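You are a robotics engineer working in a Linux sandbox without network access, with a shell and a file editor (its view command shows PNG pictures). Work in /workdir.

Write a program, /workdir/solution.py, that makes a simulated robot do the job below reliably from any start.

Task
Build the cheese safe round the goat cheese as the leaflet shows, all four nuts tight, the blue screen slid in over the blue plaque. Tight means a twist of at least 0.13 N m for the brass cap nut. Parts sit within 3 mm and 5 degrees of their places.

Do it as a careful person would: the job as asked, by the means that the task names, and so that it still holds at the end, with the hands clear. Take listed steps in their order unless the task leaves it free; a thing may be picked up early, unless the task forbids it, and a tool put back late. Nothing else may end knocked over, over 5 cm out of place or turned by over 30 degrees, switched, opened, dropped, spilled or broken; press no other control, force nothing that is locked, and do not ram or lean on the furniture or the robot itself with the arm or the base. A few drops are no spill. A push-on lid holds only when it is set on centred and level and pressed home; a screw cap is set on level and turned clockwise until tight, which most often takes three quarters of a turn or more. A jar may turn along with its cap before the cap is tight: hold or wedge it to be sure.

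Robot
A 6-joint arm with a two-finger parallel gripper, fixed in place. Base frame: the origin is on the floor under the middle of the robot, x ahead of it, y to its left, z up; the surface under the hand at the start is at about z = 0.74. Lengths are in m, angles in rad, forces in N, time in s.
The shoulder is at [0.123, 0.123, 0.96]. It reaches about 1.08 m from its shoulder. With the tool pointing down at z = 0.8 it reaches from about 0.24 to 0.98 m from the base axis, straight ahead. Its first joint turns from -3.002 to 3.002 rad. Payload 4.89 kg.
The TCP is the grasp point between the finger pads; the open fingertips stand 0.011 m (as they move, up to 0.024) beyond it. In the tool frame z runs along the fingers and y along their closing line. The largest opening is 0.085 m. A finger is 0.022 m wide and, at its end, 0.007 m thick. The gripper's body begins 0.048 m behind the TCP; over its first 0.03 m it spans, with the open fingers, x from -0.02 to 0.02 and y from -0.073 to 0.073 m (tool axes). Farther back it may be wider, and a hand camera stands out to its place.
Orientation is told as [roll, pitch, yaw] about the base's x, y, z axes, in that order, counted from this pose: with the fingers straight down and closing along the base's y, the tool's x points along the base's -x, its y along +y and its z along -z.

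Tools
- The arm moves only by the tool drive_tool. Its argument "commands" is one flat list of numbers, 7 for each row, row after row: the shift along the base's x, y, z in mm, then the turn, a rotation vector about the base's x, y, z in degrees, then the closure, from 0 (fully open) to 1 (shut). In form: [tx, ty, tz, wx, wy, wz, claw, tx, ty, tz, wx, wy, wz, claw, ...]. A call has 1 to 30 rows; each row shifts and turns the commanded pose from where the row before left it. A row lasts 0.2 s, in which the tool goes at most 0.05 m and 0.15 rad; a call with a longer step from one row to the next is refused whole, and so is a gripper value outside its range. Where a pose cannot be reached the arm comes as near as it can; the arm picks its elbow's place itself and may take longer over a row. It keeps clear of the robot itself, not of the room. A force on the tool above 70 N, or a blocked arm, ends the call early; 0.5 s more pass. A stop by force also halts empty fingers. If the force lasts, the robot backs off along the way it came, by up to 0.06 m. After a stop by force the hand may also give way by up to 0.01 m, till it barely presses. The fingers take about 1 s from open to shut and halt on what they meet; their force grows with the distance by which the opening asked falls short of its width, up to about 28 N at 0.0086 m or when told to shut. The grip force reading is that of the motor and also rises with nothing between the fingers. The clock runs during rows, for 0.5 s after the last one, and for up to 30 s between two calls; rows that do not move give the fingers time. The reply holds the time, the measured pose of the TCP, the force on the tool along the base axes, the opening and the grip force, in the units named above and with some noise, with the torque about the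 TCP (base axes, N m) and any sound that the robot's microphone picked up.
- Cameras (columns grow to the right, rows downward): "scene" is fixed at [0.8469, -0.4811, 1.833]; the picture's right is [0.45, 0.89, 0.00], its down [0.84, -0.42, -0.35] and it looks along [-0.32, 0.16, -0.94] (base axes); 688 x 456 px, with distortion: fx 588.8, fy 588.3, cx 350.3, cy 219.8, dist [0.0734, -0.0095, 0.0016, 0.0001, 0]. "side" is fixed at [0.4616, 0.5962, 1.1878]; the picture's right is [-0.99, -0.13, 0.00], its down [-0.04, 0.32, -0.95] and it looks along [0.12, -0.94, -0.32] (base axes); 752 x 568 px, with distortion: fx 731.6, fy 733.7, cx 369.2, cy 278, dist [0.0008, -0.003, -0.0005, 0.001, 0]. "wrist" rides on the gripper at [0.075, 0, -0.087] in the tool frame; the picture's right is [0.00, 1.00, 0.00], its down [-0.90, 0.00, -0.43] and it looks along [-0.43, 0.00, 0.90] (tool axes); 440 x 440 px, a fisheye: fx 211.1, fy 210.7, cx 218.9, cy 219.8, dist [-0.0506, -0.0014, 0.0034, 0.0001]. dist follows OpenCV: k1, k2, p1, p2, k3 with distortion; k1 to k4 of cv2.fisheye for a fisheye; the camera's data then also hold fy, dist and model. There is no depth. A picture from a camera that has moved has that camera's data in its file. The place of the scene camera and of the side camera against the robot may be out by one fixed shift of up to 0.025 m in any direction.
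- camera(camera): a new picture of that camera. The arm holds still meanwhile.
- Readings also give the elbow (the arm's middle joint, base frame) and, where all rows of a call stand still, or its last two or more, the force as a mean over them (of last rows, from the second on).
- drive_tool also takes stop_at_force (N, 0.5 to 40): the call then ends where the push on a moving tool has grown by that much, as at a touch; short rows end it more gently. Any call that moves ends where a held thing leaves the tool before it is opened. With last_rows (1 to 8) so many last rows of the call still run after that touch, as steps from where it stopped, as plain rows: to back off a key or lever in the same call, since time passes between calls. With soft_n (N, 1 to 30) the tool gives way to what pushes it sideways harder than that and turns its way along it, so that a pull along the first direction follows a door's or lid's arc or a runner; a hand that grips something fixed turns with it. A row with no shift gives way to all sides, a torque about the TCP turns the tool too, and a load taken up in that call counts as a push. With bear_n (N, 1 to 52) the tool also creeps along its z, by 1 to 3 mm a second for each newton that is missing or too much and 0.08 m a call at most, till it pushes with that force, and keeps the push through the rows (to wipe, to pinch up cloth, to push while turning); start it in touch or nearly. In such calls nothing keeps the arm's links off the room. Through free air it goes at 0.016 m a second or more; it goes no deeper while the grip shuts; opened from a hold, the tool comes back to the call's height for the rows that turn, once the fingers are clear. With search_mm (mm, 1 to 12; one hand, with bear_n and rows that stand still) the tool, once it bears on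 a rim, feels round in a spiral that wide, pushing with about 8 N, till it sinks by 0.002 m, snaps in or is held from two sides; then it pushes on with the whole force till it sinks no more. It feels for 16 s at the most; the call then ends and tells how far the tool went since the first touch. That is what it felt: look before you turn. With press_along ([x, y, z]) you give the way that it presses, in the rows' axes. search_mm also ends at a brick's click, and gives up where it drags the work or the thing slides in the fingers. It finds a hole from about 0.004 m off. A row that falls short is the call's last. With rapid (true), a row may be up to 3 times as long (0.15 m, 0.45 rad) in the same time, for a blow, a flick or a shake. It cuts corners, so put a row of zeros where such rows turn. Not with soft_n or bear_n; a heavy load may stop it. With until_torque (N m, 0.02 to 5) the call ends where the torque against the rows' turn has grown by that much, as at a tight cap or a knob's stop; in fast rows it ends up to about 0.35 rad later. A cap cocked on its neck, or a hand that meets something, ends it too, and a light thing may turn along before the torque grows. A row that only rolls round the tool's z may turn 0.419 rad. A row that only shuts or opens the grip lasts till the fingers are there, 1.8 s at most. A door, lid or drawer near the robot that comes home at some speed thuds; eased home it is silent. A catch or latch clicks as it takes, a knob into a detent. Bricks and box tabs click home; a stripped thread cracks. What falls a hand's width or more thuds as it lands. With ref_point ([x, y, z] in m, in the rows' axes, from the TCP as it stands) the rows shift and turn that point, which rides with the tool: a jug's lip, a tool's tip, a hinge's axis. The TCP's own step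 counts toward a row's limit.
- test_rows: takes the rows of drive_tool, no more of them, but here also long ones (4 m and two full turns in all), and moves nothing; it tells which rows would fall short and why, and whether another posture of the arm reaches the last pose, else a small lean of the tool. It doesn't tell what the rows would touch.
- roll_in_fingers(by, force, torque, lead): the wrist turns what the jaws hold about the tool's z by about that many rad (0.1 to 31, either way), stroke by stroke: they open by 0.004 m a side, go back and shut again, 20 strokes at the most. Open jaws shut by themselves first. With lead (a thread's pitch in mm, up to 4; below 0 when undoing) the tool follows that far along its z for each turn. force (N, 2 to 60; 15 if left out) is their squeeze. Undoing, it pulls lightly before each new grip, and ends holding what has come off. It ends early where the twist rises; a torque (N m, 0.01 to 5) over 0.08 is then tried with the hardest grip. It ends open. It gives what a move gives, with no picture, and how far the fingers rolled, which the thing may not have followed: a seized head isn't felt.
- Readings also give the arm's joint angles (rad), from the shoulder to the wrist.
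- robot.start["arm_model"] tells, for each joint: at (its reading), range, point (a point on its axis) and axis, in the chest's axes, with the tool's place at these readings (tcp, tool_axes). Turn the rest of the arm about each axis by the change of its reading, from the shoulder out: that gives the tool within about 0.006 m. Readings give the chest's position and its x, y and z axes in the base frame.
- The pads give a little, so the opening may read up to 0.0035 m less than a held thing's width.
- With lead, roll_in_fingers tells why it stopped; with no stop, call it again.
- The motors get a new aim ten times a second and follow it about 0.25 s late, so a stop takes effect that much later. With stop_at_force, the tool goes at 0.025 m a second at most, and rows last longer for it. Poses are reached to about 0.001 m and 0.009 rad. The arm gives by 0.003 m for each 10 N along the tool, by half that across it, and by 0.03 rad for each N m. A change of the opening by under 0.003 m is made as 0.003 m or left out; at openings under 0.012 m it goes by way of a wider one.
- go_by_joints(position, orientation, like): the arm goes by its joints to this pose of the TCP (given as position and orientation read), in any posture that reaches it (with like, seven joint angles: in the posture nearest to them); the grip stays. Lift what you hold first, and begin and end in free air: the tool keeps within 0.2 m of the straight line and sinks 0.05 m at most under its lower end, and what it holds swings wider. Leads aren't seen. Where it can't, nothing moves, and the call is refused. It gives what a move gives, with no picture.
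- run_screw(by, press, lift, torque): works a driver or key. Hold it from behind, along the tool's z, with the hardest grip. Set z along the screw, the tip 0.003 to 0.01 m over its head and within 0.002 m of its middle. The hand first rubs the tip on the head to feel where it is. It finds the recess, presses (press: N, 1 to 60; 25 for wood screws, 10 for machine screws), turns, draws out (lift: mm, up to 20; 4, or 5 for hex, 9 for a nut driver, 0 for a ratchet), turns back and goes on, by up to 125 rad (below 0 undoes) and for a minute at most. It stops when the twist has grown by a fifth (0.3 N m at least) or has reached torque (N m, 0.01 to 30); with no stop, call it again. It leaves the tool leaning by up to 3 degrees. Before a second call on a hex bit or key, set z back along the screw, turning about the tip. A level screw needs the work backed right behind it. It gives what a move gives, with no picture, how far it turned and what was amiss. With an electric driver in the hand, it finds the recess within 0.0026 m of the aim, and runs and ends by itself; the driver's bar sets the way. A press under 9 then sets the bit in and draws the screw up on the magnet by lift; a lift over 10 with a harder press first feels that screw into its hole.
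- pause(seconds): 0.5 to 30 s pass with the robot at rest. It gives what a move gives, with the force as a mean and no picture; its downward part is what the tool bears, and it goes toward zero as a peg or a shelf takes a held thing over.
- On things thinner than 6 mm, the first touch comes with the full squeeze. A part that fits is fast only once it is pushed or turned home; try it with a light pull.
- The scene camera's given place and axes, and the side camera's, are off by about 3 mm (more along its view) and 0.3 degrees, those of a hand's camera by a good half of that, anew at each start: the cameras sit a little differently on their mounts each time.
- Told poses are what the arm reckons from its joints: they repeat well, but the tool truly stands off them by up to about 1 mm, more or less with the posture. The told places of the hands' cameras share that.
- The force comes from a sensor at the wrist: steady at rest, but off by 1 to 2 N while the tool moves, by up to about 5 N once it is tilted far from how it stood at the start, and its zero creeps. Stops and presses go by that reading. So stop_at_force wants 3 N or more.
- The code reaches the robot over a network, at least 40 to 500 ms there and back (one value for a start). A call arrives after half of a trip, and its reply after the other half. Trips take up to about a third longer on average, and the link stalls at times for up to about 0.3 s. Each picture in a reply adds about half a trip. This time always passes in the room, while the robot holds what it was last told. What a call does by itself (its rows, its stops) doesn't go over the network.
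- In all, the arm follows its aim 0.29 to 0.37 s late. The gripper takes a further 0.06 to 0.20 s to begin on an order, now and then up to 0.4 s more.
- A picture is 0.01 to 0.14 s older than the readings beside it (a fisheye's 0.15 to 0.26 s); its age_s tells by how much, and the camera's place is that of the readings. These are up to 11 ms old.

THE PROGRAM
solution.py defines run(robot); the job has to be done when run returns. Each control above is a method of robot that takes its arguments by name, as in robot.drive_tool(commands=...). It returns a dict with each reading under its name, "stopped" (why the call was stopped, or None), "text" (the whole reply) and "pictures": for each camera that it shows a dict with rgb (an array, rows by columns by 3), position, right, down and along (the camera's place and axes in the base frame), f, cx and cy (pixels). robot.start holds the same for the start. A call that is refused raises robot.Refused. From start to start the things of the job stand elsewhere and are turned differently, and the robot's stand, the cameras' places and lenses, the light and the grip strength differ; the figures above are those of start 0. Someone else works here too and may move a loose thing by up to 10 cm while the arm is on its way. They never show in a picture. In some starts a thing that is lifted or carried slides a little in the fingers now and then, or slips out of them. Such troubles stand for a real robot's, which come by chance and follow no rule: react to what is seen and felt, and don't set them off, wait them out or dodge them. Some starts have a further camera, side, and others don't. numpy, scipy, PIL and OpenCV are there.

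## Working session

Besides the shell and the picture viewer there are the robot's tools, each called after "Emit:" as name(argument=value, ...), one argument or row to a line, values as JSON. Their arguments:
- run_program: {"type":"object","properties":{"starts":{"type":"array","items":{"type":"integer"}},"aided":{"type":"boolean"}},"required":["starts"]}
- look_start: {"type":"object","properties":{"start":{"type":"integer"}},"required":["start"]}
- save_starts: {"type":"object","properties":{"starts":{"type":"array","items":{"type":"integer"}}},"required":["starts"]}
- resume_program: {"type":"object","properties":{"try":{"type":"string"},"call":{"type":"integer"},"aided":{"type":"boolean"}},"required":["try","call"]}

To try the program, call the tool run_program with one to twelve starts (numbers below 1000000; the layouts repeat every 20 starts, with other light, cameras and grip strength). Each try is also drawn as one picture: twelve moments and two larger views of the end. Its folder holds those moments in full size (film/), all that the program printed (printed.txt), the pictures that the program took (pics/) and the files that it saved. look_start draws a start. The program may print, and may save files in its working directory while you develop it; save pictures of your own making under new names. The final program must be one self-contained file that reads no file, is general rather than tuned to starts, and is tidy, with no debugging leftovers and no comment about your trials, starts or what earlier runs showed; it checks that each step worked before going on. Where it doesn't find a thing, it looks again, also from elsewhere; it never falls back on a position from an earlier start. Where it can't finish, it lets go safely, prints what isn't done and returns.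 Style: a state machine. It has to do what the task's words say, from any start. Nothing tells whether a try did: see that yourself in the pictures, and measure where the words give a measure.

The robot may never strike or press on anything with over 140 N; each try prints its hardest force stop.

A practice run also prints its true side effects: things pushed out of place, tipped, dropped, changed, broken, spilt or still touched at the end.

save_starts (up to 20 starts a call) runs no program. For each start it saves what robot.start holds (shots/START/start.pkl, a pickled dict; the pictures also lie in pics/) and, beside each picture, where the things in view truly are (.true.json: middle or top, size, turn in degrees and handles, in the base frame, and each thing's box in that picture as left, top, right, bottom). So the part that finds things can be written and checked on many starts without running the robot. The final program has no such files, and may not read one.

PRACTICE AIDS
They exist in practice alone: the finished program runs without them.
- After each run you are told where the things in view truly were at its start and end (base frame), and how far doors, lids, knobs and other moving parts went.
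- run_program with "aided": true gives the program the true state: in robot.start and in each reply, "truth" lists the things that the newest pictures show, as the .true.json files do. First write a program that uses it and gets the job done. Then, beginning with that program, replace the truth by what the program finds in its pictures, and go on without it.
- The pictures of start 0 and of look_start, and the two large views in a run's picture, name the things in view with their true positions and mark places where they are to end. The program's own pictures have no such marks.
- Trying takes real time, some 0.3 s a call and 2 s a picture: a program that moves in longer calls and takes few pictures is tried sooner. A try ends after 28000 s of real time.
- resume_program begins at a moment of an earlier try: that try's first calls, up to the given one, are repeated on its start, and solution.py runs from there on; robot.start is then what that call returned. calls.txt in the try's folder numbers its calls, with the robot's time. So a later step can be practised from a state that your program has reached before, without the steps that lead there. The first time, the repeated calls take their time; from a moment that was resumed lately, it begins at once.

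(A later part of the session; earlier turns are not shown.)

```bash
cd /workdir; sed -n 1,400p src/70_job.py
```

```text
# ---------------------------------------------------------------- the job

State = enum.Enum('State', 'FIND_BASE CALIBRATE SURVEY FIND_PLAQUE CHOOSE LOCATE APPROACH REACH_IN DRAG GRASP LIFT SHIFT '
                           'ALIGN INSERT SLIDE_IN RELEASE FASTEN VERIFY PARK SQUARE_UP RECOVER FINISH GIVE_UP END')

HEADROOM = 0.195  # over the table; clears everything but the leaflet
TWISTS = (0.2, 0.2, 0.2, 0.175, 0.175, 0.155)  # N m asked of a nut in turn; a weak grip slips before the first
ENGAGED = 15      # rad that a nut turns at least on a well-started thread
PRESSES = ((76, 0), (10, 0), (10, 25), (10, -25))  # the fingers' opening (mm) and lean (degrees) to drag a fallen screen
JAWS = 30         # mm that they are open to reach round it
FOOTING = 0.018   # how far inside the table's edge the middle of a jutting screen stays
PATIENCE = 70     # setbacks allowed between one part and the next; one that calls for a search counts as five


class Job:
    """The state machine. Each state is a method that returns the next state."""

    def __init__(self, robot):
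        self.arm = Arm(robot)
        self.camera = HandCamera(self.arm)
        self.floor = TABLE
        self.base = self.rack = self.leaflet = self.table = None
        self.is_oriented = False
        self.loose = {part: [] for part in ORDER}   # poses of the parts that are still to be fetched
        self.fitted = {part: {} for part in ORDER}  # poses on the base, by slot
        self.part = self.where = None               # the kind in work, and where that part last stood
        self.hold = self.slot = self.seat = None    # the plan for it
        self.held = self.gripped = None             # its pose in the tool's frame, now and when it was gripped
        self.nudge = (0, 0)                         # how many mm beside its seat it is aimed
        self.turned = 0.0                           # how far the nut in work has been screwed on
        self.is_felt_home = False                   # whether it was let go only once it was felt to be on its seat
        self.setbacks = 0

    def run(self):
        state = State.FIND_BASE
        while state is not State.END:
            state = self.step(state)

    def step(self, state):
        try:
            return getattr(self, state.name.lower())()
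        except (Setback, self.arm.robot.Refused) as reason:
            return State.END if state is State.GIVE_UP else self.retry(State.RECOVER, reason)

    def retry(self, state, reason):
        """Counts a setback and goes on with this state, unless there have been too many."""
        print(f'{self.part.name if self.part else "base"}: {reason}')
        self.setbacks += 5 if state in (State.FIND_BASE, State.SURVEY) else 1
        return state if self.setbacks <= PATIENCE else State.GIVE_UP

    # ------------------------------------------------ what is known

    def fittings(self):
        """The parts put on the base, as (shape, pose) pairs."""
        return [(part.shape, self.base @ seat) for part in ORDER for seat in self.fitted[part].values()]

    def kit(self):
        """The safe, the rack and the loose parts, without the one in work."""
        rack = [] if self.rack is None else [(RACK, self.rack)]
        return [(BASE_WITH_RODS, self.base)] + self.fittings() + rack + [(part.shape, where) for part in ORDER for where in self.loose[part]]

    def obstacles(self):
        return self.kit() + ([] if self.leaflet is None else [(LEAFLET, self.leaflet)])

    def open_seats(self, part):
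        return [slot for slot in range(len(part.seats)) if slot not in self.fitted[part]]

    def on_safe(self, where):
        return np.abs((inverse(self.base) @ where)[:2, 3]).max() < 0.11

    def in_rack(self, where):
        return self.rack is not None and apart(where, self.rack) < 0.075 and is_upright(where) and where[2, 3] < self.floor + 0.02

    def inland(self, points):
        """How far these points lie inside the table's edge."""
        return (TABLE_TOP.points.max(axis=0) - np.abs(carry(inverse(self.table), points)))[..., :2].min(axis=-1)

    def leave(self, where):
        """Notes that the part in work is loose again, and is the next to be fetched."""
        self.loose[self.part].insert(0, where)
        self.where = self.held = None

    def done(self, seat):
        """Notes that the part in work is in its place."""
        self.fitted[self.part][self.slot] = seat
        self.where, self.setbacks = None, 0
        return State.CHOOSE

    def spot(self, part, views, centre, half, wanted):
        """Further parts of a kind in these views. If too few stand on the table, it also looks for fallen ones."""
        tall = [thing for thing in self.kit() if thing[0] not in (NUT, CHEESE, ROOF) or self.on_safe(thing[1])]
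        views = [view.behind(tall) for view in views]
        found = [where for where in part.find(views, centre, half, self.floor)
                 if not self.on_safe(where) and all(apart(where, known) > 0.015 for known in self.loose[part])]
        if part is self.part and (len(found) < wanted or part in RACKED):
            views = [view.behind((part.shape, where) for where in found) for view in views]
            if part.perch:
                found[:0] = filter(self.on_safe, part.find(views, self.base[:3, 3], 0.11, self.floor + part.perch * MM))
            fallen = [where for where in part.find_fallen(views, centre, half, self.floor) if self.inland(part.middle(where)) > -0.02]
            found += fallen[:max(wanted - len(found), part in RACKED)]
        return found

    def track_rack(self, views):
        """Finds the rack, or finds it again near where it was, and moves the screens in it along."""
        centre, half = (self.base[:3, 3], 0.6) if self.rack is None else (self.rack[:3, 3], 0.13)
        filled = [self.rack is None or any(apart(where, rack_slot(self.rack, slot)) < 0.019 for where in filter(self.in_rack, self.loose[part]))
                  for slot, part in enumerate(RACKED)]
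        rack = find_rack(views, centre, half, self.floor, filled)
        if rack is None:
            return
        for part in set(RACKED):
            is_short = len(self.loose[part]) < len(self.open_seats(part))
            slots = [(filled[slot], rack_slot(rack, slot)) for slot in range(4) if RACKED[slot] is part]
            self.loose[part] = ([where for where in self.loose[part] if not self.in_rack(where)]
                                + [where for is_filled, where in slots if is_filled or is_short and part.stands_at(views, where)])
        self.rack = rack

    def track_safe(self, view):
        """Refines the base's pose from a view of it or of its roof. Tells whether it was seen."""
        shape, seat = (ROOF, self.fitted[ROOFS][0]) if self.fitted[ROOFS] else (BASE_TOP, np.eye(4))
        view = view.behind(thing for thing in self.fittings() if thing[0] is not ROOF)
        where, share = fit(view, shape, self.base @ seat, (3 * MM, 3 * MM, 2 * MM, 1e-6, 1e-6, 0.03), (4, 3, 2))
        if share > 0.55:
            self.base = level(*(where @ inverse(seat))[:2, 3], self.floor, yaw_of(where @ inverse(seat)))
        return share > 0.55

    def refind_safe(self):
        """Looks for the safe from above, where it was and round about."""
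        view = self.look_down(self.base[:3, 3], 0.32, bearing(self.base[:3, 3]) + np.sin(2.4 * self.setbacks))
        if self.track_safe(view):
            return
        seat = self.fitted[ROOFS].get(0)
        found = (find_base([view], self.base[:3, 3], 0.15, self.floor) if seat is None
                 else find_roof([view], self.base[:3, 3], 0.15, self.floor + seat[2, 3]))
        for where in found:
            self.base = level(*where[:2, 3], self.floor, yaw_of(self.base) + wrap(yaw_of(where) - yaw_of(self.base), QUARTER))

    # ------------------------------------------------ planning

    def effort(self, tool, opening, things):
        """How awkward it is to bring the hand straight down to a pose; infinite if that cannot be done."""
        outline = np.vstack([gripper_shape(opening * MM).points, WRIST.points])
        if not attainable(tool) or carry(tool, outline)[:, 2].min() < self.floor + 1.5 * MM:
            return np.inf
        room = 0.015
        for rise in (0, 0.03, 0.07, 0.13):
            room = min(room, room_for(shifted(tool, UP * rise), opening * MM, things, room))
            if room < 2.5 * MM:
                return np.inf
        return (0.015 - room) / (3 * MM) + abs(twist_of(tool)) / 3

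    def best_seat(self, hold):
        """The effort, the slot and the seat with which the part is most easily put in, in this hold.

        A nut is aimed best with the camera over the roof.
        """
        part, things, best = self.part, self.obstacles(), (np.inf, None, None)
        for slot, turn in itertools.product(self.open_seats(part), part.symmetry):
            seat = part.seats[slot] @ level(0, 0, 0, turn)
            tool = self.base @ seat @ hold
            cost = self.effort(tool, part.width + 10, things) + 20 * (part is NUTS) * max(apart(tool @ MOUNT, self.base) - 0.09, 0)
            if cost < best[0]:
                best = (cost, slot, seat)
        return best

    def plan(self, ways):
        """Settles on the cheapest of these ways to take the part, and on its seat. Tells whether there is one.

        Where no hold serves for putting it in as well, there is no seat, and the part is to be parked and gripped anew.
        """
        part, things = self.part, self.obstacles()
        best = (np.inf,)
        for cost, hold, alike in ways:
            if cost >= best[0]:
                break
            detour = 20 * is_upright(alike[0])
            pick, where = min(((self.effort(where @ hold, part.wide, things), where) for where in alike), key=lambda pair: pair[0])
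            if cost + pick + detour < best[0]:
                best = (cost + pick + detour, where, hold, None, None)
            if cost + pick >= best[0] or not is_upright(where) or not is_centred(hold):
                continue
            put, slot, seat = self.best_seat(hold)
            if cost + pick + put < best[0]:
                best = (cost + pick + put, where, hold, slot, seat)
        if best[0] < np.inf:
            self.where, self.hold, self.slot, self.seat = best[1:]
        return best[0] < np.inf

    def parking_place(self, posture, holds):
        """A pose of the part on the table, in this posture, with room for it and for the hand in these holds."""
        places = plan_grid(self.base[:3, 3], 0.6, 0.02, self.floor + 0.01).reshape(-1, 3)
        reach = np.linalg.norm(places[:, :2], axis=1)
        places, shape, things = places[(reach > 0.42) & (reach < 0.8)], self.part.shape, self.obstacles()
        room = np.minimum(distances(places, things), self.inland(places) - 0.05)
        merit = np.minimum(room, shape.radius + 0.07) - 0.1 * np.linalg.norm(places - self.arm.aim[:3, 3], axis=1)

        def cost(where):
            space = min(gap((shape, where), things, 0.06), self.inland(carry(where, shape.points)).min() - 0.03)
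            if space < 0.012:
                return np.inf
            return max(self.effort(where @ hold, self.part.wide, things) for hold in holds) - space / (10 * MM)

        for place in places[np.argsort(-merit)[self.setbacks % 4:160:4]]:
            options = [level(*place[:2], self.floor, yaw) @ posture for yaw in turns(15)]
            costs = [cost(where) + 0.5 * np.linalg.norm(turn_of(inverse(self.arm.aim) @ where @ holds[0])) for where in options]
            if min(costs) < 3:
                return options[np.argmin(costs)]
        raise Setback('there is no room to put it down')

    def hold_in_plane(self, where):
        """A pose alike and a hold by which a fallen screen can be taken by the faces of its top rail, or None."""
        part, things = self.part, self.obstacles() + [(TABLE_TOP, self.table), (STAND, np.eye(4))]

        def is_free(tools):
            return all(map(attainable, tools)) and all(room_for(tool, JAWS * MM, things, 3 * MM) >= 3 * MM for tool in tools)

        for (_, hold, alike), end in itertools.product(part.holds(np.eye(4)), part.either_end(where)):
            for turn in alike:
                tool = end @ turn @ hold
                if (tool[2, 3] > self.floor + 0.02 or self.inland(tool[:3, 3]) < 0) and is_free([tool]):
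                    way_in = self.arm.route(drawn_back(tool), self.cruising_height())
                    way_out = self.arm.route(tool, self.cruising_height() + part.shape.radius * 1.3)
                    if is_free(way_in[::-2]) and self.arm.can_follow(way_out) and self.arm.can_follow(way_in):
                        return end @ turn, hold
        return None

    def way_to_edge(self):
        """Level poses of a fallen screen's frame, clear of other things if it can be, to where its top juts over the table's edge."""
        part, step, yaws = self.part, 20 * MM, turns(10)
        length, depth = TABLE_TOP.points.max(axis=0)[:2]
        xs, ys = np.arange(-length, length, step), np.arange(FOOTING - depth, depth, step)
        places = carry(self.table, np.insert(spots(xs, ys), 2, 3 * MM, axis=1))
        blocked = (distances(places, self.obstacles()) < 10 * MM).reshape(len(xs), -1).astype(float)
        footprints = [distances(plan_grid((0, 0), 6 * step, step, 0).reshape(-1, 3), [(part.shape, level(0, 0, 0, yaw) @ ON_FRAME)]) < 0 for yaw in yaws]
        costs = 1 + 12 * np.dstack([ndimage.correlate(blocked, mask.reshape(13, 13).astype(float), mode='constant') for mask in footprints])
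        costs += (np.clip(0.06 - self.inland(places), 0, 1) * 200 + 1000 * (np.linalg.norm(places[:, :2], axis=1) > 0.9)).reshape(len(xs), -1, 1)
        cells = np.arange(costs.size).reshape(costs.shape)
        frames = [inverse(self.table) @ end @ inverse(ON_FRAME) for end in part.either_end(self.where)]
        starts = {cells[np.abs(xs - frame[0, 3]).argmin(), np.abs(ys - frame[1, 3]).argmin(), np.abs(wrap(yaws - yaw_of(frame))).argmin()]:
                  self.table @ level(*frame[:2, 3], 3 * MM, yaw_of(frame)) for frame in frames}
        totals, before = cheapest_ways(costs, list(starts))

        def pose_of(cell):
            i, j, k = np.unravel_index(cell, costs.shape)
            return self.table @ level(xs[i], ys[j], 3 * MM, yaws[k])

        for goal in sorted(cells[3:-3:2, 0, np.abs(wrap(yaws)) < 35 * DEG].ravel(), key=lambda cell: totals[cell]):
            if all(self.hold_in_plane(pose_of(goal) @ level(0, 4 * MM, 0, slip * DEG) @ ON_FRAME) for slip in (0, -8, 8)):
                trail = [goal]
                while trail[0] not in starts:
                    trail.insert(0, before[trail[0]])
                return [starts[trail[0]]] + [pose_of(cell) for cell in trail[1:] or trail]
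        raise Setback('there is no room for it at the edge of the table')

    def way_to_press(self, frames, height):
        """The frames through which the fingertips can press on a screen's middle, their opening and the tool's pose on the frame."""
        things = self.obstacles()
        for spread, lean in PRESSES:
            stretch = frames if spread > JAWS else frames[:5]
            tips = pose(turn=(0, lean * DEG, 0)) @ pose((0, 0, -fingertip(spread * MM)))
            options = [(list(itertools.takewhile(np.isfinite, (self.effort(frame @ press, spread, things) for frame in stretch))), press)
                       for yaw in turns(30) for press in [tool_down((0, 0, height + (3 + abs(lean) / 5) * MM), yaw) @ tips]]
            costs, press = max(options, key=lambda option: 10 * len(option[0]) - sum(option[0]))
            if len(costs) >= 2:
                return frames[:len(costs)], spread, press
        raise Setback('the hand cannot get at it')

    # ------------------------------------------------ moving and looking

    def look(self):
        return self.camera.look()

    def room_at(self, tool, things):
        """How near the arm, the hand and its load come to these things, up to 3 cm."""
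        if self.held is None:
            return room_for(tool, WIDEST, things, 0.03)
        return min(room_for(tool, self.part.width * MM, things, 0.03), gap((self.part.shape, tool @ self.held), things))

    def near_leaflet(self, tool):
        return self.leaflet is not None and self.room_at(tool, [(LEAFLET, self.leaflet)]) < 0.025

    def cruising_height(self):
        """The tool's height at which it and its load pass over the things on the table."""
        if self.held is None:
            return self.floor + HEADROOM + 0.025
        points = carry(self.held, self.part.shape.points)
        hanging = points[:, 2] if self.part is ROOFS else np.linalg.norm(points, axis=1)
        return self.floor + HEADROOM + hanging.max()

    def travel(self, goal):
        height = self.cruising_height()
        poses = self.arm.route(goal, height)
        if any(self.near_leaflet(tool) for tool in poses if tool[2, 3] > height - MM):
            poses = self.arm.route(goal, height + 0.11)
        self.arm.follow(poses)

    def skim(self, goal):
        """Carries the part at the goal's height where that way is clear, so that it would not fall far."""
        poses, things = self.arm.route(goal, goal[2, 3]), self.obstacles()
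        needed = min(0.015, self.room_at(self.arm.aim, things), self.room_at(goal, things)) - MM
        if all(attainable(tool) and self.room_at(tool, things) > needed for tool in poses):
            self.arm.follow(poses)
        else:
            self.travel(goal)

    def look_down(self, place, height, yaw=None):
        """A picture from over a place, with the tool at least this high over the table."""
        swing = swing_at(place)
        twist = np.clip(wrap(swing - (bearing(place) if yaw is None else yaw)), -2.6, 2.6)
        tool = tool_down((place[0], place[1], self.floor + height), swing - twist)
        while self.near_leaflet(within_reach(tool)):
            tool = shifted(tool, UP * 0.03)
        with contextlib.suppress(OutOfReach):
            self.travel(tool)
        return self.look()

    def look_at(self, place, height, yaw):
        """A picture from nearly straight over a place, with the hand beside it."""
        return self.look_down(place + 0.03 * heading(yaw), height, yaw)

    # ------------------------------------------------ the part in the hand

    def holding(self):
        askew = 8 * (self.part is NUTS and not is_upright(self.where))
        return self.arm.is_squeezing and -2.5 < self.arm.opening / MM - self.part.width < 2.5 + askew

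    def check_hold(self, view):
        """Updates the part's pose in the hand. Tells whether it is still held well enough to be put in."""
        if not self.holding():
            raise Setback('it has left the fingers')
        if self.part.is_watched:
            self.held = fit_held(view, self.part.seen_held, self.held, self.part.bite * MM)
        change = self.held @ inverse(self.gripped)
        return np.linalg.norm(change[:3, 3]) < self.part.leeway * MM and np.linalg.norm(turn_of(change)) < 5 * DEG

    def tool_at(self, height):
        """The tool's pose that has the held part this many mm over its seat."""
        return self.base @ self.seat @ level(*np.multiply((*self.nudge, height), MM)) @ inverse(self.held)

    def height(self):
        """How many mm the held part is over its seat."""
        return (inverse(self.base @ self.seat) @ self.arm.told @ self.held)[2, 3] / MM

    def aim_at(self, height):
        self.arm.settle(self.tool_at(height), self.held[:3, 3])

    def track_past_load(self, view):
        return self.track_safe(view.behind([(self.part.shape, view.tool @ self.held)]))

    def measure(self):
        """Looks at the held part and at the safe. Tells whether the hold is good and whether the safe was seen."""
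        view = self.look()
        return self.check_hold(view), self.track_past_load(view) or self.part is ROOFS

    def lower(self):
        """Goes straight down until the part touches, slowly where it may. Tells whether it is on its seat."""
        for mark, step in ((self.part.entry - 17, 1), (8, 3), (-5, 1)):
            if -5 <= mark < self.height() - 1:
                if not self.arm.creep(shifted(self.arm.aim, UP * (mark - self.height()) * MM), 3.5, step * MM):
                    break
        if not self.holding():
            raise Setback('it has left the fingers')
        return self.height() < self.part.seated

    def back_off(self, height):
        """Rises to a height over the seat, looks at the part and the safe again and aims anew."""
        self.arm.rise((height - self.height()) * MM)
        self.measure()
        self.aim_at(max(height, self.height()))

    def let_go(self, opening):
        self.arm.grip(opening * MM)
        self.held = None
        if is_tipped(self.arm.aim):
            self.arm.move(drawn_back(self.arm.aim), 0.015)
        self.arm.rise(0.04)

    def close_in(self):
        """Goes the last way to the hold, minding a touch. Returns the next state."""
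        if self.arm.creep(self.where @ self.hold, 6, 5 * MM):
            return State.GRASP
        self.let_go(max(self.part.wide, self.arm.opening / MM))
        self.leave(self.where)
        return self.retry(State.SURVEY, 'the fingers met something')

    def set_down(self):
        """Brings the held part to rest on the table, still in the fingers. Returns its pose."""
        arm, rest = self.arm, self.where
        if self.part in RACKED:
            return self.stand_on_rack()
        if self.seat is not None and apart(arm.aim @ self.held, rest) < 0.03 and not self.on_safe(rest):
            arm.move(shifted(rest @ inverse(self.held), UP * max((arm.aim @ self.held - rest)[2, 3], 0.01)), 0.005)
        else:
            if is_upright(rest) or np.allclose(self.hold, self.part.slanting_hold()):
                rest = self.parking_place(np.eye(4), [inverse(self.held)])
            elif is_tipped(lying(self.part.shape) @ self.hold):
                rest = self.parking_place(lying(self.part.shape, tilt_of(rest)), [inverse(self.held)])
            else:
```

```bash
cd /workdir; sed -n 400,756p src/70_job.py
```

```text
            else:
                rest = self.parking_place(lying(self.part.shape), [inverse(self.held), self.part.slanting_hold()])
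            self.skim(shifted(rest @ inverse(self.held), UP * (0.03 + self.part.shape.radius / 2)))
            self.check_hold(self.look())
            arm.move(shifted(rest @ inverse(self.held), UP * 0.02), 0.01)
        arm.creep(shifted(rest @ inverse(self.held), UP * -6 * MM), 4, 1.5 * MM)
        return rest

    def stand_on_rack(self):
        """Stands a screen on top of the rack. Held off its middle, it comes down slantwise, which turns it square if it has sagged."""
        arm = self.arm
        rest = min((self.rack @ level(0, -38 * MM, 32 * MM, turn) for turn in (0, np.pi)),
                   key=lambda option: abs(twist_of(option @ inverse(self.held)) - twist_of(arm.aim)) + 9 * (not attainable(option @ inverse(self.held))))
        tool, slant = rest @ inverse(self.held), UP + rest[:3, 0] * (not is_centred(inverse(self.held)))
        start = shifted(tool, slant * 0.045)
        self.skim(start)
        arm.creep(shifted(tool, slant * -8 * MM), 4, 2 * MM)
        return level(*(arm.told @ self.held)[:2, 3], rest[2, 3], yaw_of(rest))

    def seen_at(self, view):
        """The part's pose from its seat, or None if the view does not show it there."""
        part, seat = self.part, self.base @ self.seat
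        spreads = (3 * MM, 3 * MM, 1e-6) if part is CHEESES else (0.7 * MM, 0.7 * MM, 4 * MM)
        fits = [fit(view.behind(self.fittings()), part.seen_held, seat @ level(0, 0, z * MM), (*spreads, 1e-6, 1e-6, 0.01), (4, 3, 2))
                for z in ((0,) if part in (CHEESES, NUTS) else (0, 8, 16, 24))]
        where, share = max(fits, key=lambda pair: pair[1] - pair[0][2, 3] * 5)
        return inverse(seat) @ where if share > 0.6 else None

    # ------------------------------------------------ states

    def find_base(self):
        for station in [self.arm.aim[:3, 3]] + [0.6 * heading(angle) for angle in (-0.6, 0.1, -1.2, 0.7)]:
            for self.base in find_base([self.look_down(station, 0.38)], station, 0.6, self.floor):
                return State.CALIBRATE
        return State.GIVE_UP

    def calibrate(self):
        """Measures the base, the table's height and the hand camera's place on the tool."""
        centre = self.base[:3, 3]
        self.travel(tool_down(centre + UP * 0.32, bearing(centre)))
        shots = [self.camera.shoot()]
        for base in find_base([self.camera.develop(*shots[0])], centre, 0.15, self.floor):
            for twist in (135, 45, -45, -135):
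                self.arm.follow(self.arm.route(tool_down(base[:3, 3] + UP * 0.19, swing_at(base[:3, 3]) - twist * DEG), 0))
                shots.append(self.camera.shoot())
            mount, base, share = calibrate([self.camera.develop(*shot) for shot in shots], base)
            if share > 0.8:
                self.camera.mount, self.base, self.floor, self.is_oriented = mount, base, base[2, 3], False
                return State.SURVEY
        return self.retry(State.FIND_BASE, 'its pictures do not agree')

    def survey(self):
        """Looks over the table, from more places if something is missing or an earlier search was in vain."""
        centre, views = self.base[:3, 3], []
        radius = np.clip(np.linalg.norm(centre[:2]) + 0.1, 0.55, 0.72)
        middle = bearing(centre) + 0.12 * np.sin(2.4 * self.setbacks)
        wanted = {part: len(self.open_seats(part)) for part in ORDER if self.open_seats(part)}
        for outward, sweep in ((0, (0.55, 0, -0.55)), (-0.13, (-0.9, -0.3, 0.3, 0.9)), (0.13, (0.8, 0.3, -0.3, -0.8))):
            views += [self.look_down((radius + outward) * heading(middle + turn), 0.38) for turn in sweep]
            if self.leaflet is None:
                self.leaflet = find_leaflet(views, centre + 0.3 * heading(bearing(centre)), 0.35, self.floor)
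            self.track_rack(views)
            for part in wanted:
                self.loose[part] = [where for where in self.loose[part] if part in RACKED and is_upright(where)]
                self.loose[part] += self.spot(part, views, centre, 0.65, wanted[part] - len(self.loose[part]))
            if self.setbacks < 10 and all(len(self.loose[part]) >= count for part, count in wanted.items()):
                break
        if self.table is None:
            self.table = find_table(views, centre, self.floor)
        return State.CHOOSE if self.is_oriented else State.FIND_PLAQUE

    def find_plaque(self):
        """Turns the base's frame so that the plaque lies on its -y side."""
        sides = [self.base @ level(0, 0, 0, k * QUARTER) for k in range(4)]
        possible = []
        for side in sorted(sides, key=lambda side: side[:2, 1] @ self.base[:2, 3], reverse=True):
            view = self.look_down(carry(side, (0, -0.15, 0)), 0.225, yaw_of(side) + QUARTER)
            mark = plaque_mark(view.behind(self.obstacles()[1:]), side)
            if mark is None or mark > 0.12:
                possible.append(side)
            if mark is not None and mark > 0.3:
                possible = [side]
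                break
        if len(possible) != 1:
            return self.retry(State.FIND_BASE, 'its plaque is not seen')
        self.base, self.is_oriented = possible[0], True
        return State.CHOOSE

    def choose(self):
        self.part = next((part for part in ORDER if self.open_seats(part)), None)
        if self.part is None:
            return State.FINISH
        return State.LOCATE if self.loose[self.part] else self.retry(State.SURVEY, 'none is seen')

    def locate(self):
        """Looks at the next part from above, and round about in case it has been moved. A fallen post or screen is looked at from two places."""
        part, expected = self.part, self.loose[self.part][0]
        place = part.middle(expected)
        is_screen, stations = part in RACKED and is_upright(expected), [place]
        yaw = bearing(place) + (wrap(yaw_of(expected) - bearing(place), np.pi) if is_screen else 0)
        if part in (POSTS, *RACKED) and not is_upright(expected):
            face = UP if part is POSTS else expected[:3, 1] * np.sign(expected[2, 1])
            stations = [place + 0.12 * face + side * heading(yaw + QUARTER) for side in (-0.05, 0.05)]
        views = [self.look_at(station, 0.32 if self.on_safe(expected) and part is ROOFS else 0.225, yaw) for station in stations]
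        if is_screen and self.in_rack(expected):
            self.track_rack(views)
        found = [self.loose[part].pop(0)] if self.loose[part] else []
        if is_screen:
            found = [part.seek(views[0], where) for where in found]
        elif len(views) > 1 or not (self.on_safe(expected) and is_raised(expected)):
            found = sorted(self.spot(part, views, place, 0.13, 1), key=lambda where: np.linalg.norm(part.middle(where) - place))
        self.where = part.refine(views[0].behind(self.fittings()), found[0]) if found else None
        self.seat, self.is_felt_home = None, False
        if self.where is None:
            return self.retry(State.SURVEY, 'it is not where it was')
        if part is POSTS and is_upright(expected) and not is_upright(self.where):
            self.leave(self.where)
            return self.retry(State.LOCATE, 'it has fallen over')
        return State.REACH_IN if part in RACKED and not is_upright(self.where) else State.APPROACH

    def approach(self):
        """Brings the open fingers round the part, after a last look from close by."""
        part, arm = self.part, self.arm
        if not self.plan(part.holds(self.where)):
            self.loose[part].append(self.where)
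            self.where = None
            return self.retry(State.SURVEY if len(self.loose[part]) == 1 else State.LOCATE, 'the hand cannot get at it')
        arm.set_opening(part.wide * MM)
        self.travel(shifted(self.where @ self.hold, UP * (part.bite + 20) * MM))
        exact = part.refine(self.look().behind(self.fittings()), self.where)
        if exact is None:
            self.leave(self.where)
            return self.retry(State.LOCATE, 'it has moved')
        change, self.where = inverse(self.where) @ exact, exact
        if np.linalg.norm(change[:3, 3]) > 5 * MM or np.linalg.norm(turn_of(change)) > (6 if is_upright(exact) else 15) * DEG:
            return self.retry(State.APPROACH, 'it is not as it seemed')
        return self.close_in()

    def reach_in(self):
        """Brings the open fingers round the top rail of a fallen screen, if that rail stands free."""
        found = self.hold_in_plane(self.where)
        if found is None:
            return State.DRAG
        self.where, self.hold = found
        if is_centred(self.hold):
            _, self.slot, self.seat = self.best_seat(self.hold)
        self.arm.set_opening(JAWS * MM)
        self.travel(drawn_back(self.where @ self.hold))
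        return self.close_in()

    def drag(self):
        """Drags a fallen screen with the fingertips, a stretch at a time: off what it leans on, close to the edge, and over it."""
        arm, frames = self.arm, self.way_to_edge()
        height = (self.where @ inverse(ON_FRAME))[2, 3] - frames[0][2, 3]
        frames, spread, press = self.way_to_press(frames[:5] if height > 2 * MM or len(frames) <= 5 else frames[:-2][:20], height)
        arm.set_opening(spread * MM)
        self.travel(shifted(frames[0] @ press, UP * (0.015 + height)))
        if not arm.creep(shifted(frames[0] @ press, UP * -(8 * MM + height)), 3.5, 1.5 * MM):
            press = inverse(frames[0]) @ arm.aim
            arm.bear_along([tool for a, b in zip(frames, frames[1:]) for tool in way(between, a @ press, b @ press, 0.015, eased=False)])
        self.let_go(spread + 6)
        self.leave(frames[-1] @ inverse(frames[0]) @ self.where)
        return self.retry(State.LOCATE, 'it has to be dragged to the edge of the table')

    def grasp(self):
        self.arm.grip(self.part.squeeze * MM)
        if not self.holding():
            self.let_go(self.part.wide)
            self.leave(self.where)
            return self.retry(State.LOCATE, 'the fingers missed it')
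        view = self.look()
        change, miss = inverse(view.tool) @ self.where @ self.hold, self.part.miss(view, self.where)
        self.held = self.gripped = pose((change[0, 3], 0, change[2, 3]), (0, turn_of(change)[1], 0)) @ inverse(self.hold) @ miss
        return State.LIFT

    def lift(self):
        """Lifts the part. A nut on the safe is tried with a light pull first, as it may be on its thread."""
        start = self.arm.aim
        if self.part is NUTS and self.on_safe(self.where) and not self.arm.creep(shifted(start, UP * 8 * MM), 4, MM):
            self.arm.move(start)
            self.slot = min(self.open_seats(NUTS), key=lambda slot: apart(self.base @ NUTS.seats[slot], self.where))
            self.seat = NUTS.seats[self.slot]
            return State.RELEASE
        self.turned = 0.0
        self.arm.rise(0.035, 0.012)
        if not self.check_hold(self.look()):
            return self.retry(State.PARK, 'it has slid in the fingers')
        if self.seat is not None:
            return State.ALIGN
        return State.SHIFT if self.part in RACKED and self.in_rack(self.where) else self.retry(State.PARK, 'it has to be gripped anew')

    def shift(self):
        """Moves a screen to the next slot of the rack, where the hand has room to take it by its middle."""
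        arm, part = self.arm, self.part
        goal = self.where @ level(0, np.sign(self.where[:3, 1] @ self.rack[:3, 1]) * (RACK_SLOTS[0] - RACK_SLOTS[1]) * MM, 0)
        is_free = self.in_rack(goal) and all(apart(goal, other) > 0.019 for other in self.loose[part])
        for nudge in part.nudges[:5] if is_free else ():
            tool = goal @ level(*np.multiply(nudge, MM), 0) @ inverse(self.held)
            arm.rise(0.045 - (arm.aim - tool)[2, 3], 5 * MM)
            if not arm.creep(shifted(tool, UP * 0.045), 3.5, 5 * MM):
                break
            arm.settle(shifted(tool, UP * 0.045), self.held[:3, 3])
            arm.creep(shifted(arm.aim, UP * -0.047), 3.5, 2 * MM)
            if (arm.told - tool)[2, 3] < 0.015 and self.holding():
                self.let_go(part.wide)
                self.leave(goal)
                return State.LOCATE
        raise Setback('it does not go into the next slot')

    def align(self):
        """Brings the part over its seat, close above the place where it enters."""
        self.nudge = (0, 0)
        tool = self.tool_at(0)
        if self.part is not CHEESES or apart(tool, self.arm.aim) > 0.015:
            self.travel(shifted(tool, UP * max(self.cruising_height() - tool[2, 3], (self.part.entry + 30) * MM)))
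        is_held_well, is_seen = self.measure()
        if not is_seen:
            self.refind_safe()
            return self.retry(State.ALIGN, 'the safe has moved')
        if is_held_well:
            self.arm.move(self.tool_at(self.height()), 0.01)
            is_free = self.arm.creep(self.tool_at(self.part.entry + 5), 3.5, 3 * MM)
            if not is_free and self.height() < self.part.seated:
                return State.RELEASE
            is_held_well = is_free and self.measure()[0]
        if not is_held_well:
            return self.retry(State.PARK, 'it has slid in the fingers')
        self.aim_at(self.part.entry + 5)
        return State.SLIDE_IN if self.part in RACKED or self.part is POSTS else State.INSERT

    def slide_in(self):
        """Lowers a screen into its grooves, or a post over its rod. Bearing down would shift it in the fingers, so it is tried spot by spot."""
        part = self.part
        for nudge in (*part.nudges, None):
            if self.lower():
                if self.height() > 2 and part in RACKED:
                    self.arm.creep(self.tool_at(-2), 10, MM)
                return State.RELEASE
            if part is POSTS and self.height() < part.entry - 6:
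                return State.INSERT
            if nudge is not None:
                self.nudge = nudge
                self.back_off(max(self.height() + 3, part.entry + 5))
        return self.retry(State.PARK, 'it does not go in')

    def insert(self):
        """Lowers the part to its seat; where it catches, aims anew and feels for the way in."""
        for width in (1.5, 2, 2.5, 3):
            if self.lower():
                return State.RELEASE
            self.back_off(self.height() + 3)
            if not self.lower():
                self.arm.feel_in(width)
                self.check_hold(self.look())
        return State.RELEASE if self.lower() else self.retry(State.PARK, 'it does not go in')

    def release(self):
        self.where = self.base @ self.seat
        if self.part is not NUTS:
            self.let_go(self.part.width + 12)
            self.is_felt_home = True
            return State.VERIFY
        self.arm.grip(28 * MM)
        self.held = None
        return State.FASTEN

    def fasten(self):
        """Turns the nut that sits on its stud until it is tight. One that binds at once is turned back off."""
        arm, is_tight = self.arm, False
        place = carry(self.where, NUTS.hold(0, NUTS.tips + 5.5, 0, 0)[:3, 3])
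        arm.settle(tool_down(place, yaw_of(arm.aim)), np.array([0, 0, 0.015]))
        for twist in TWISTS:
            rolled, is_tight = arm.roll(by=24, force=15, torque=twist, lead=0.8)
            self.turned += rolled
            if is_tight or not rolled:
                break
        if is_tight and self.turned < ENGAGED:
            arm.roll(by=-self.turned - 6, force=30, lead=-0.8)
        self.let_go(28)
        if not is_tight or self.turned < ENGAGED:
            return State.VERIFY
        self.track_safe(self.look_at(self.base[:3, 3], 0.26, yaw_of(arm.aim)).behind([(NUT, self.where)]))
        return self.done(self.seat)

    def verify(self):
        """Looks whether the part is in its place, from further sides if need be. A look alone does not do for a post or a nut."""
        part, yaw = self.part, yaw_of(self.arm.aim)
        seat, off = self.base @ self.seat, None
        for place, turn in ((self.base[:3, 3], 0), (seat[:3, 3], 0), (seat[:3, 3], QUARTER), (seat[:3, 3], -QUARTER)):
            view = self.look_at(place, 0.26, yaw + turn)
            if part is not ROOFS:
                self.track_safe(view.behind([(part.shape, seat)]))
            seen = self.seen_at(view)
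            off = off if seen is None else seen
            if off is not None and part.is_home(off):
                break
        self.where = None
        if off is None:
            return self.retry(State.SURVEY, 'it is not on its seat')
        if not part.is_home(off) or part in (POSTS, NUTS) and not self.is_felt_home:
            self.leave(self.base @ self.seat @ off)
            return self.retry(State.LOCATE, 'it is not home')
        return self.done(self.seat @ level(*np.clip(off[:2, 3], -0.8 * MM, 0.8 * MM), 0) if part is ROOFS else self.seat)

    def park(self):
        """Puts the held part down on the table, to be gripped anew."""
        rest = self.set_down()
        if self.part in RACKED:
            self.arm.grip(15 * MM)
            self.where, self.held = rest, None
            return State.SQUARE_UP
        self.let_go(self.part.wide)
        self.leave(rest)
        return State.LOCATE

    def square_up(self):
        """Moves the open fingers along a standing screen to a new hold, without leaving it."""
        if not self.plan([(cost, hold, [self.where]) for cost, hold, _ in self.part.holds(self.where)]):
            raise Setback('the hand cannot get at it')
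        self.arm.move(self.where @ self.hold, 0.008)
        return State.GRASP

    def recover(self):
        """Gets clear after an unforeseen stop, or after the part has left the fingers."""
        arm = self.arm
        if self.held is not None:
            if self.holding():
                return State.PARK
            under = arm.aim @ self.held
            if apart(under, self.where) > 0.03:
                self.where = level(*self.part.middle(under)[:2], self.floor, yaw_of(under))
        self.let_go(max(arm.opening / MM, self.part.width + 12 if self.part else 0))
        if not self.is_oriented:
            return State.FIND_BASE
        self.refind_safe()
        if self.where is not None and self.seat is not None and apart(self.where, self.base @ self.seat) < 0.02:
            return State.VERIFY
        if self.where is not None:
            self.leave(self.where)
        return State.CHOOSE

    def finish(self):
        self.arm.rise(0.08)
        print('The cheese safe is built.')
        return State.END

    def give_up(self):
        print('Not done: ' + ', '.join(f'{len(self.open_seats(part))} x {part.name}' for part in ORDER if self.open_seats(part)))
        if self.held is not None and self.holding():
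            self.set_down()
            self.let_go(self.part.wide)
        self.arm.rise(0.05)
        return State.END


def run(robot):
    Job(robot).run()
```

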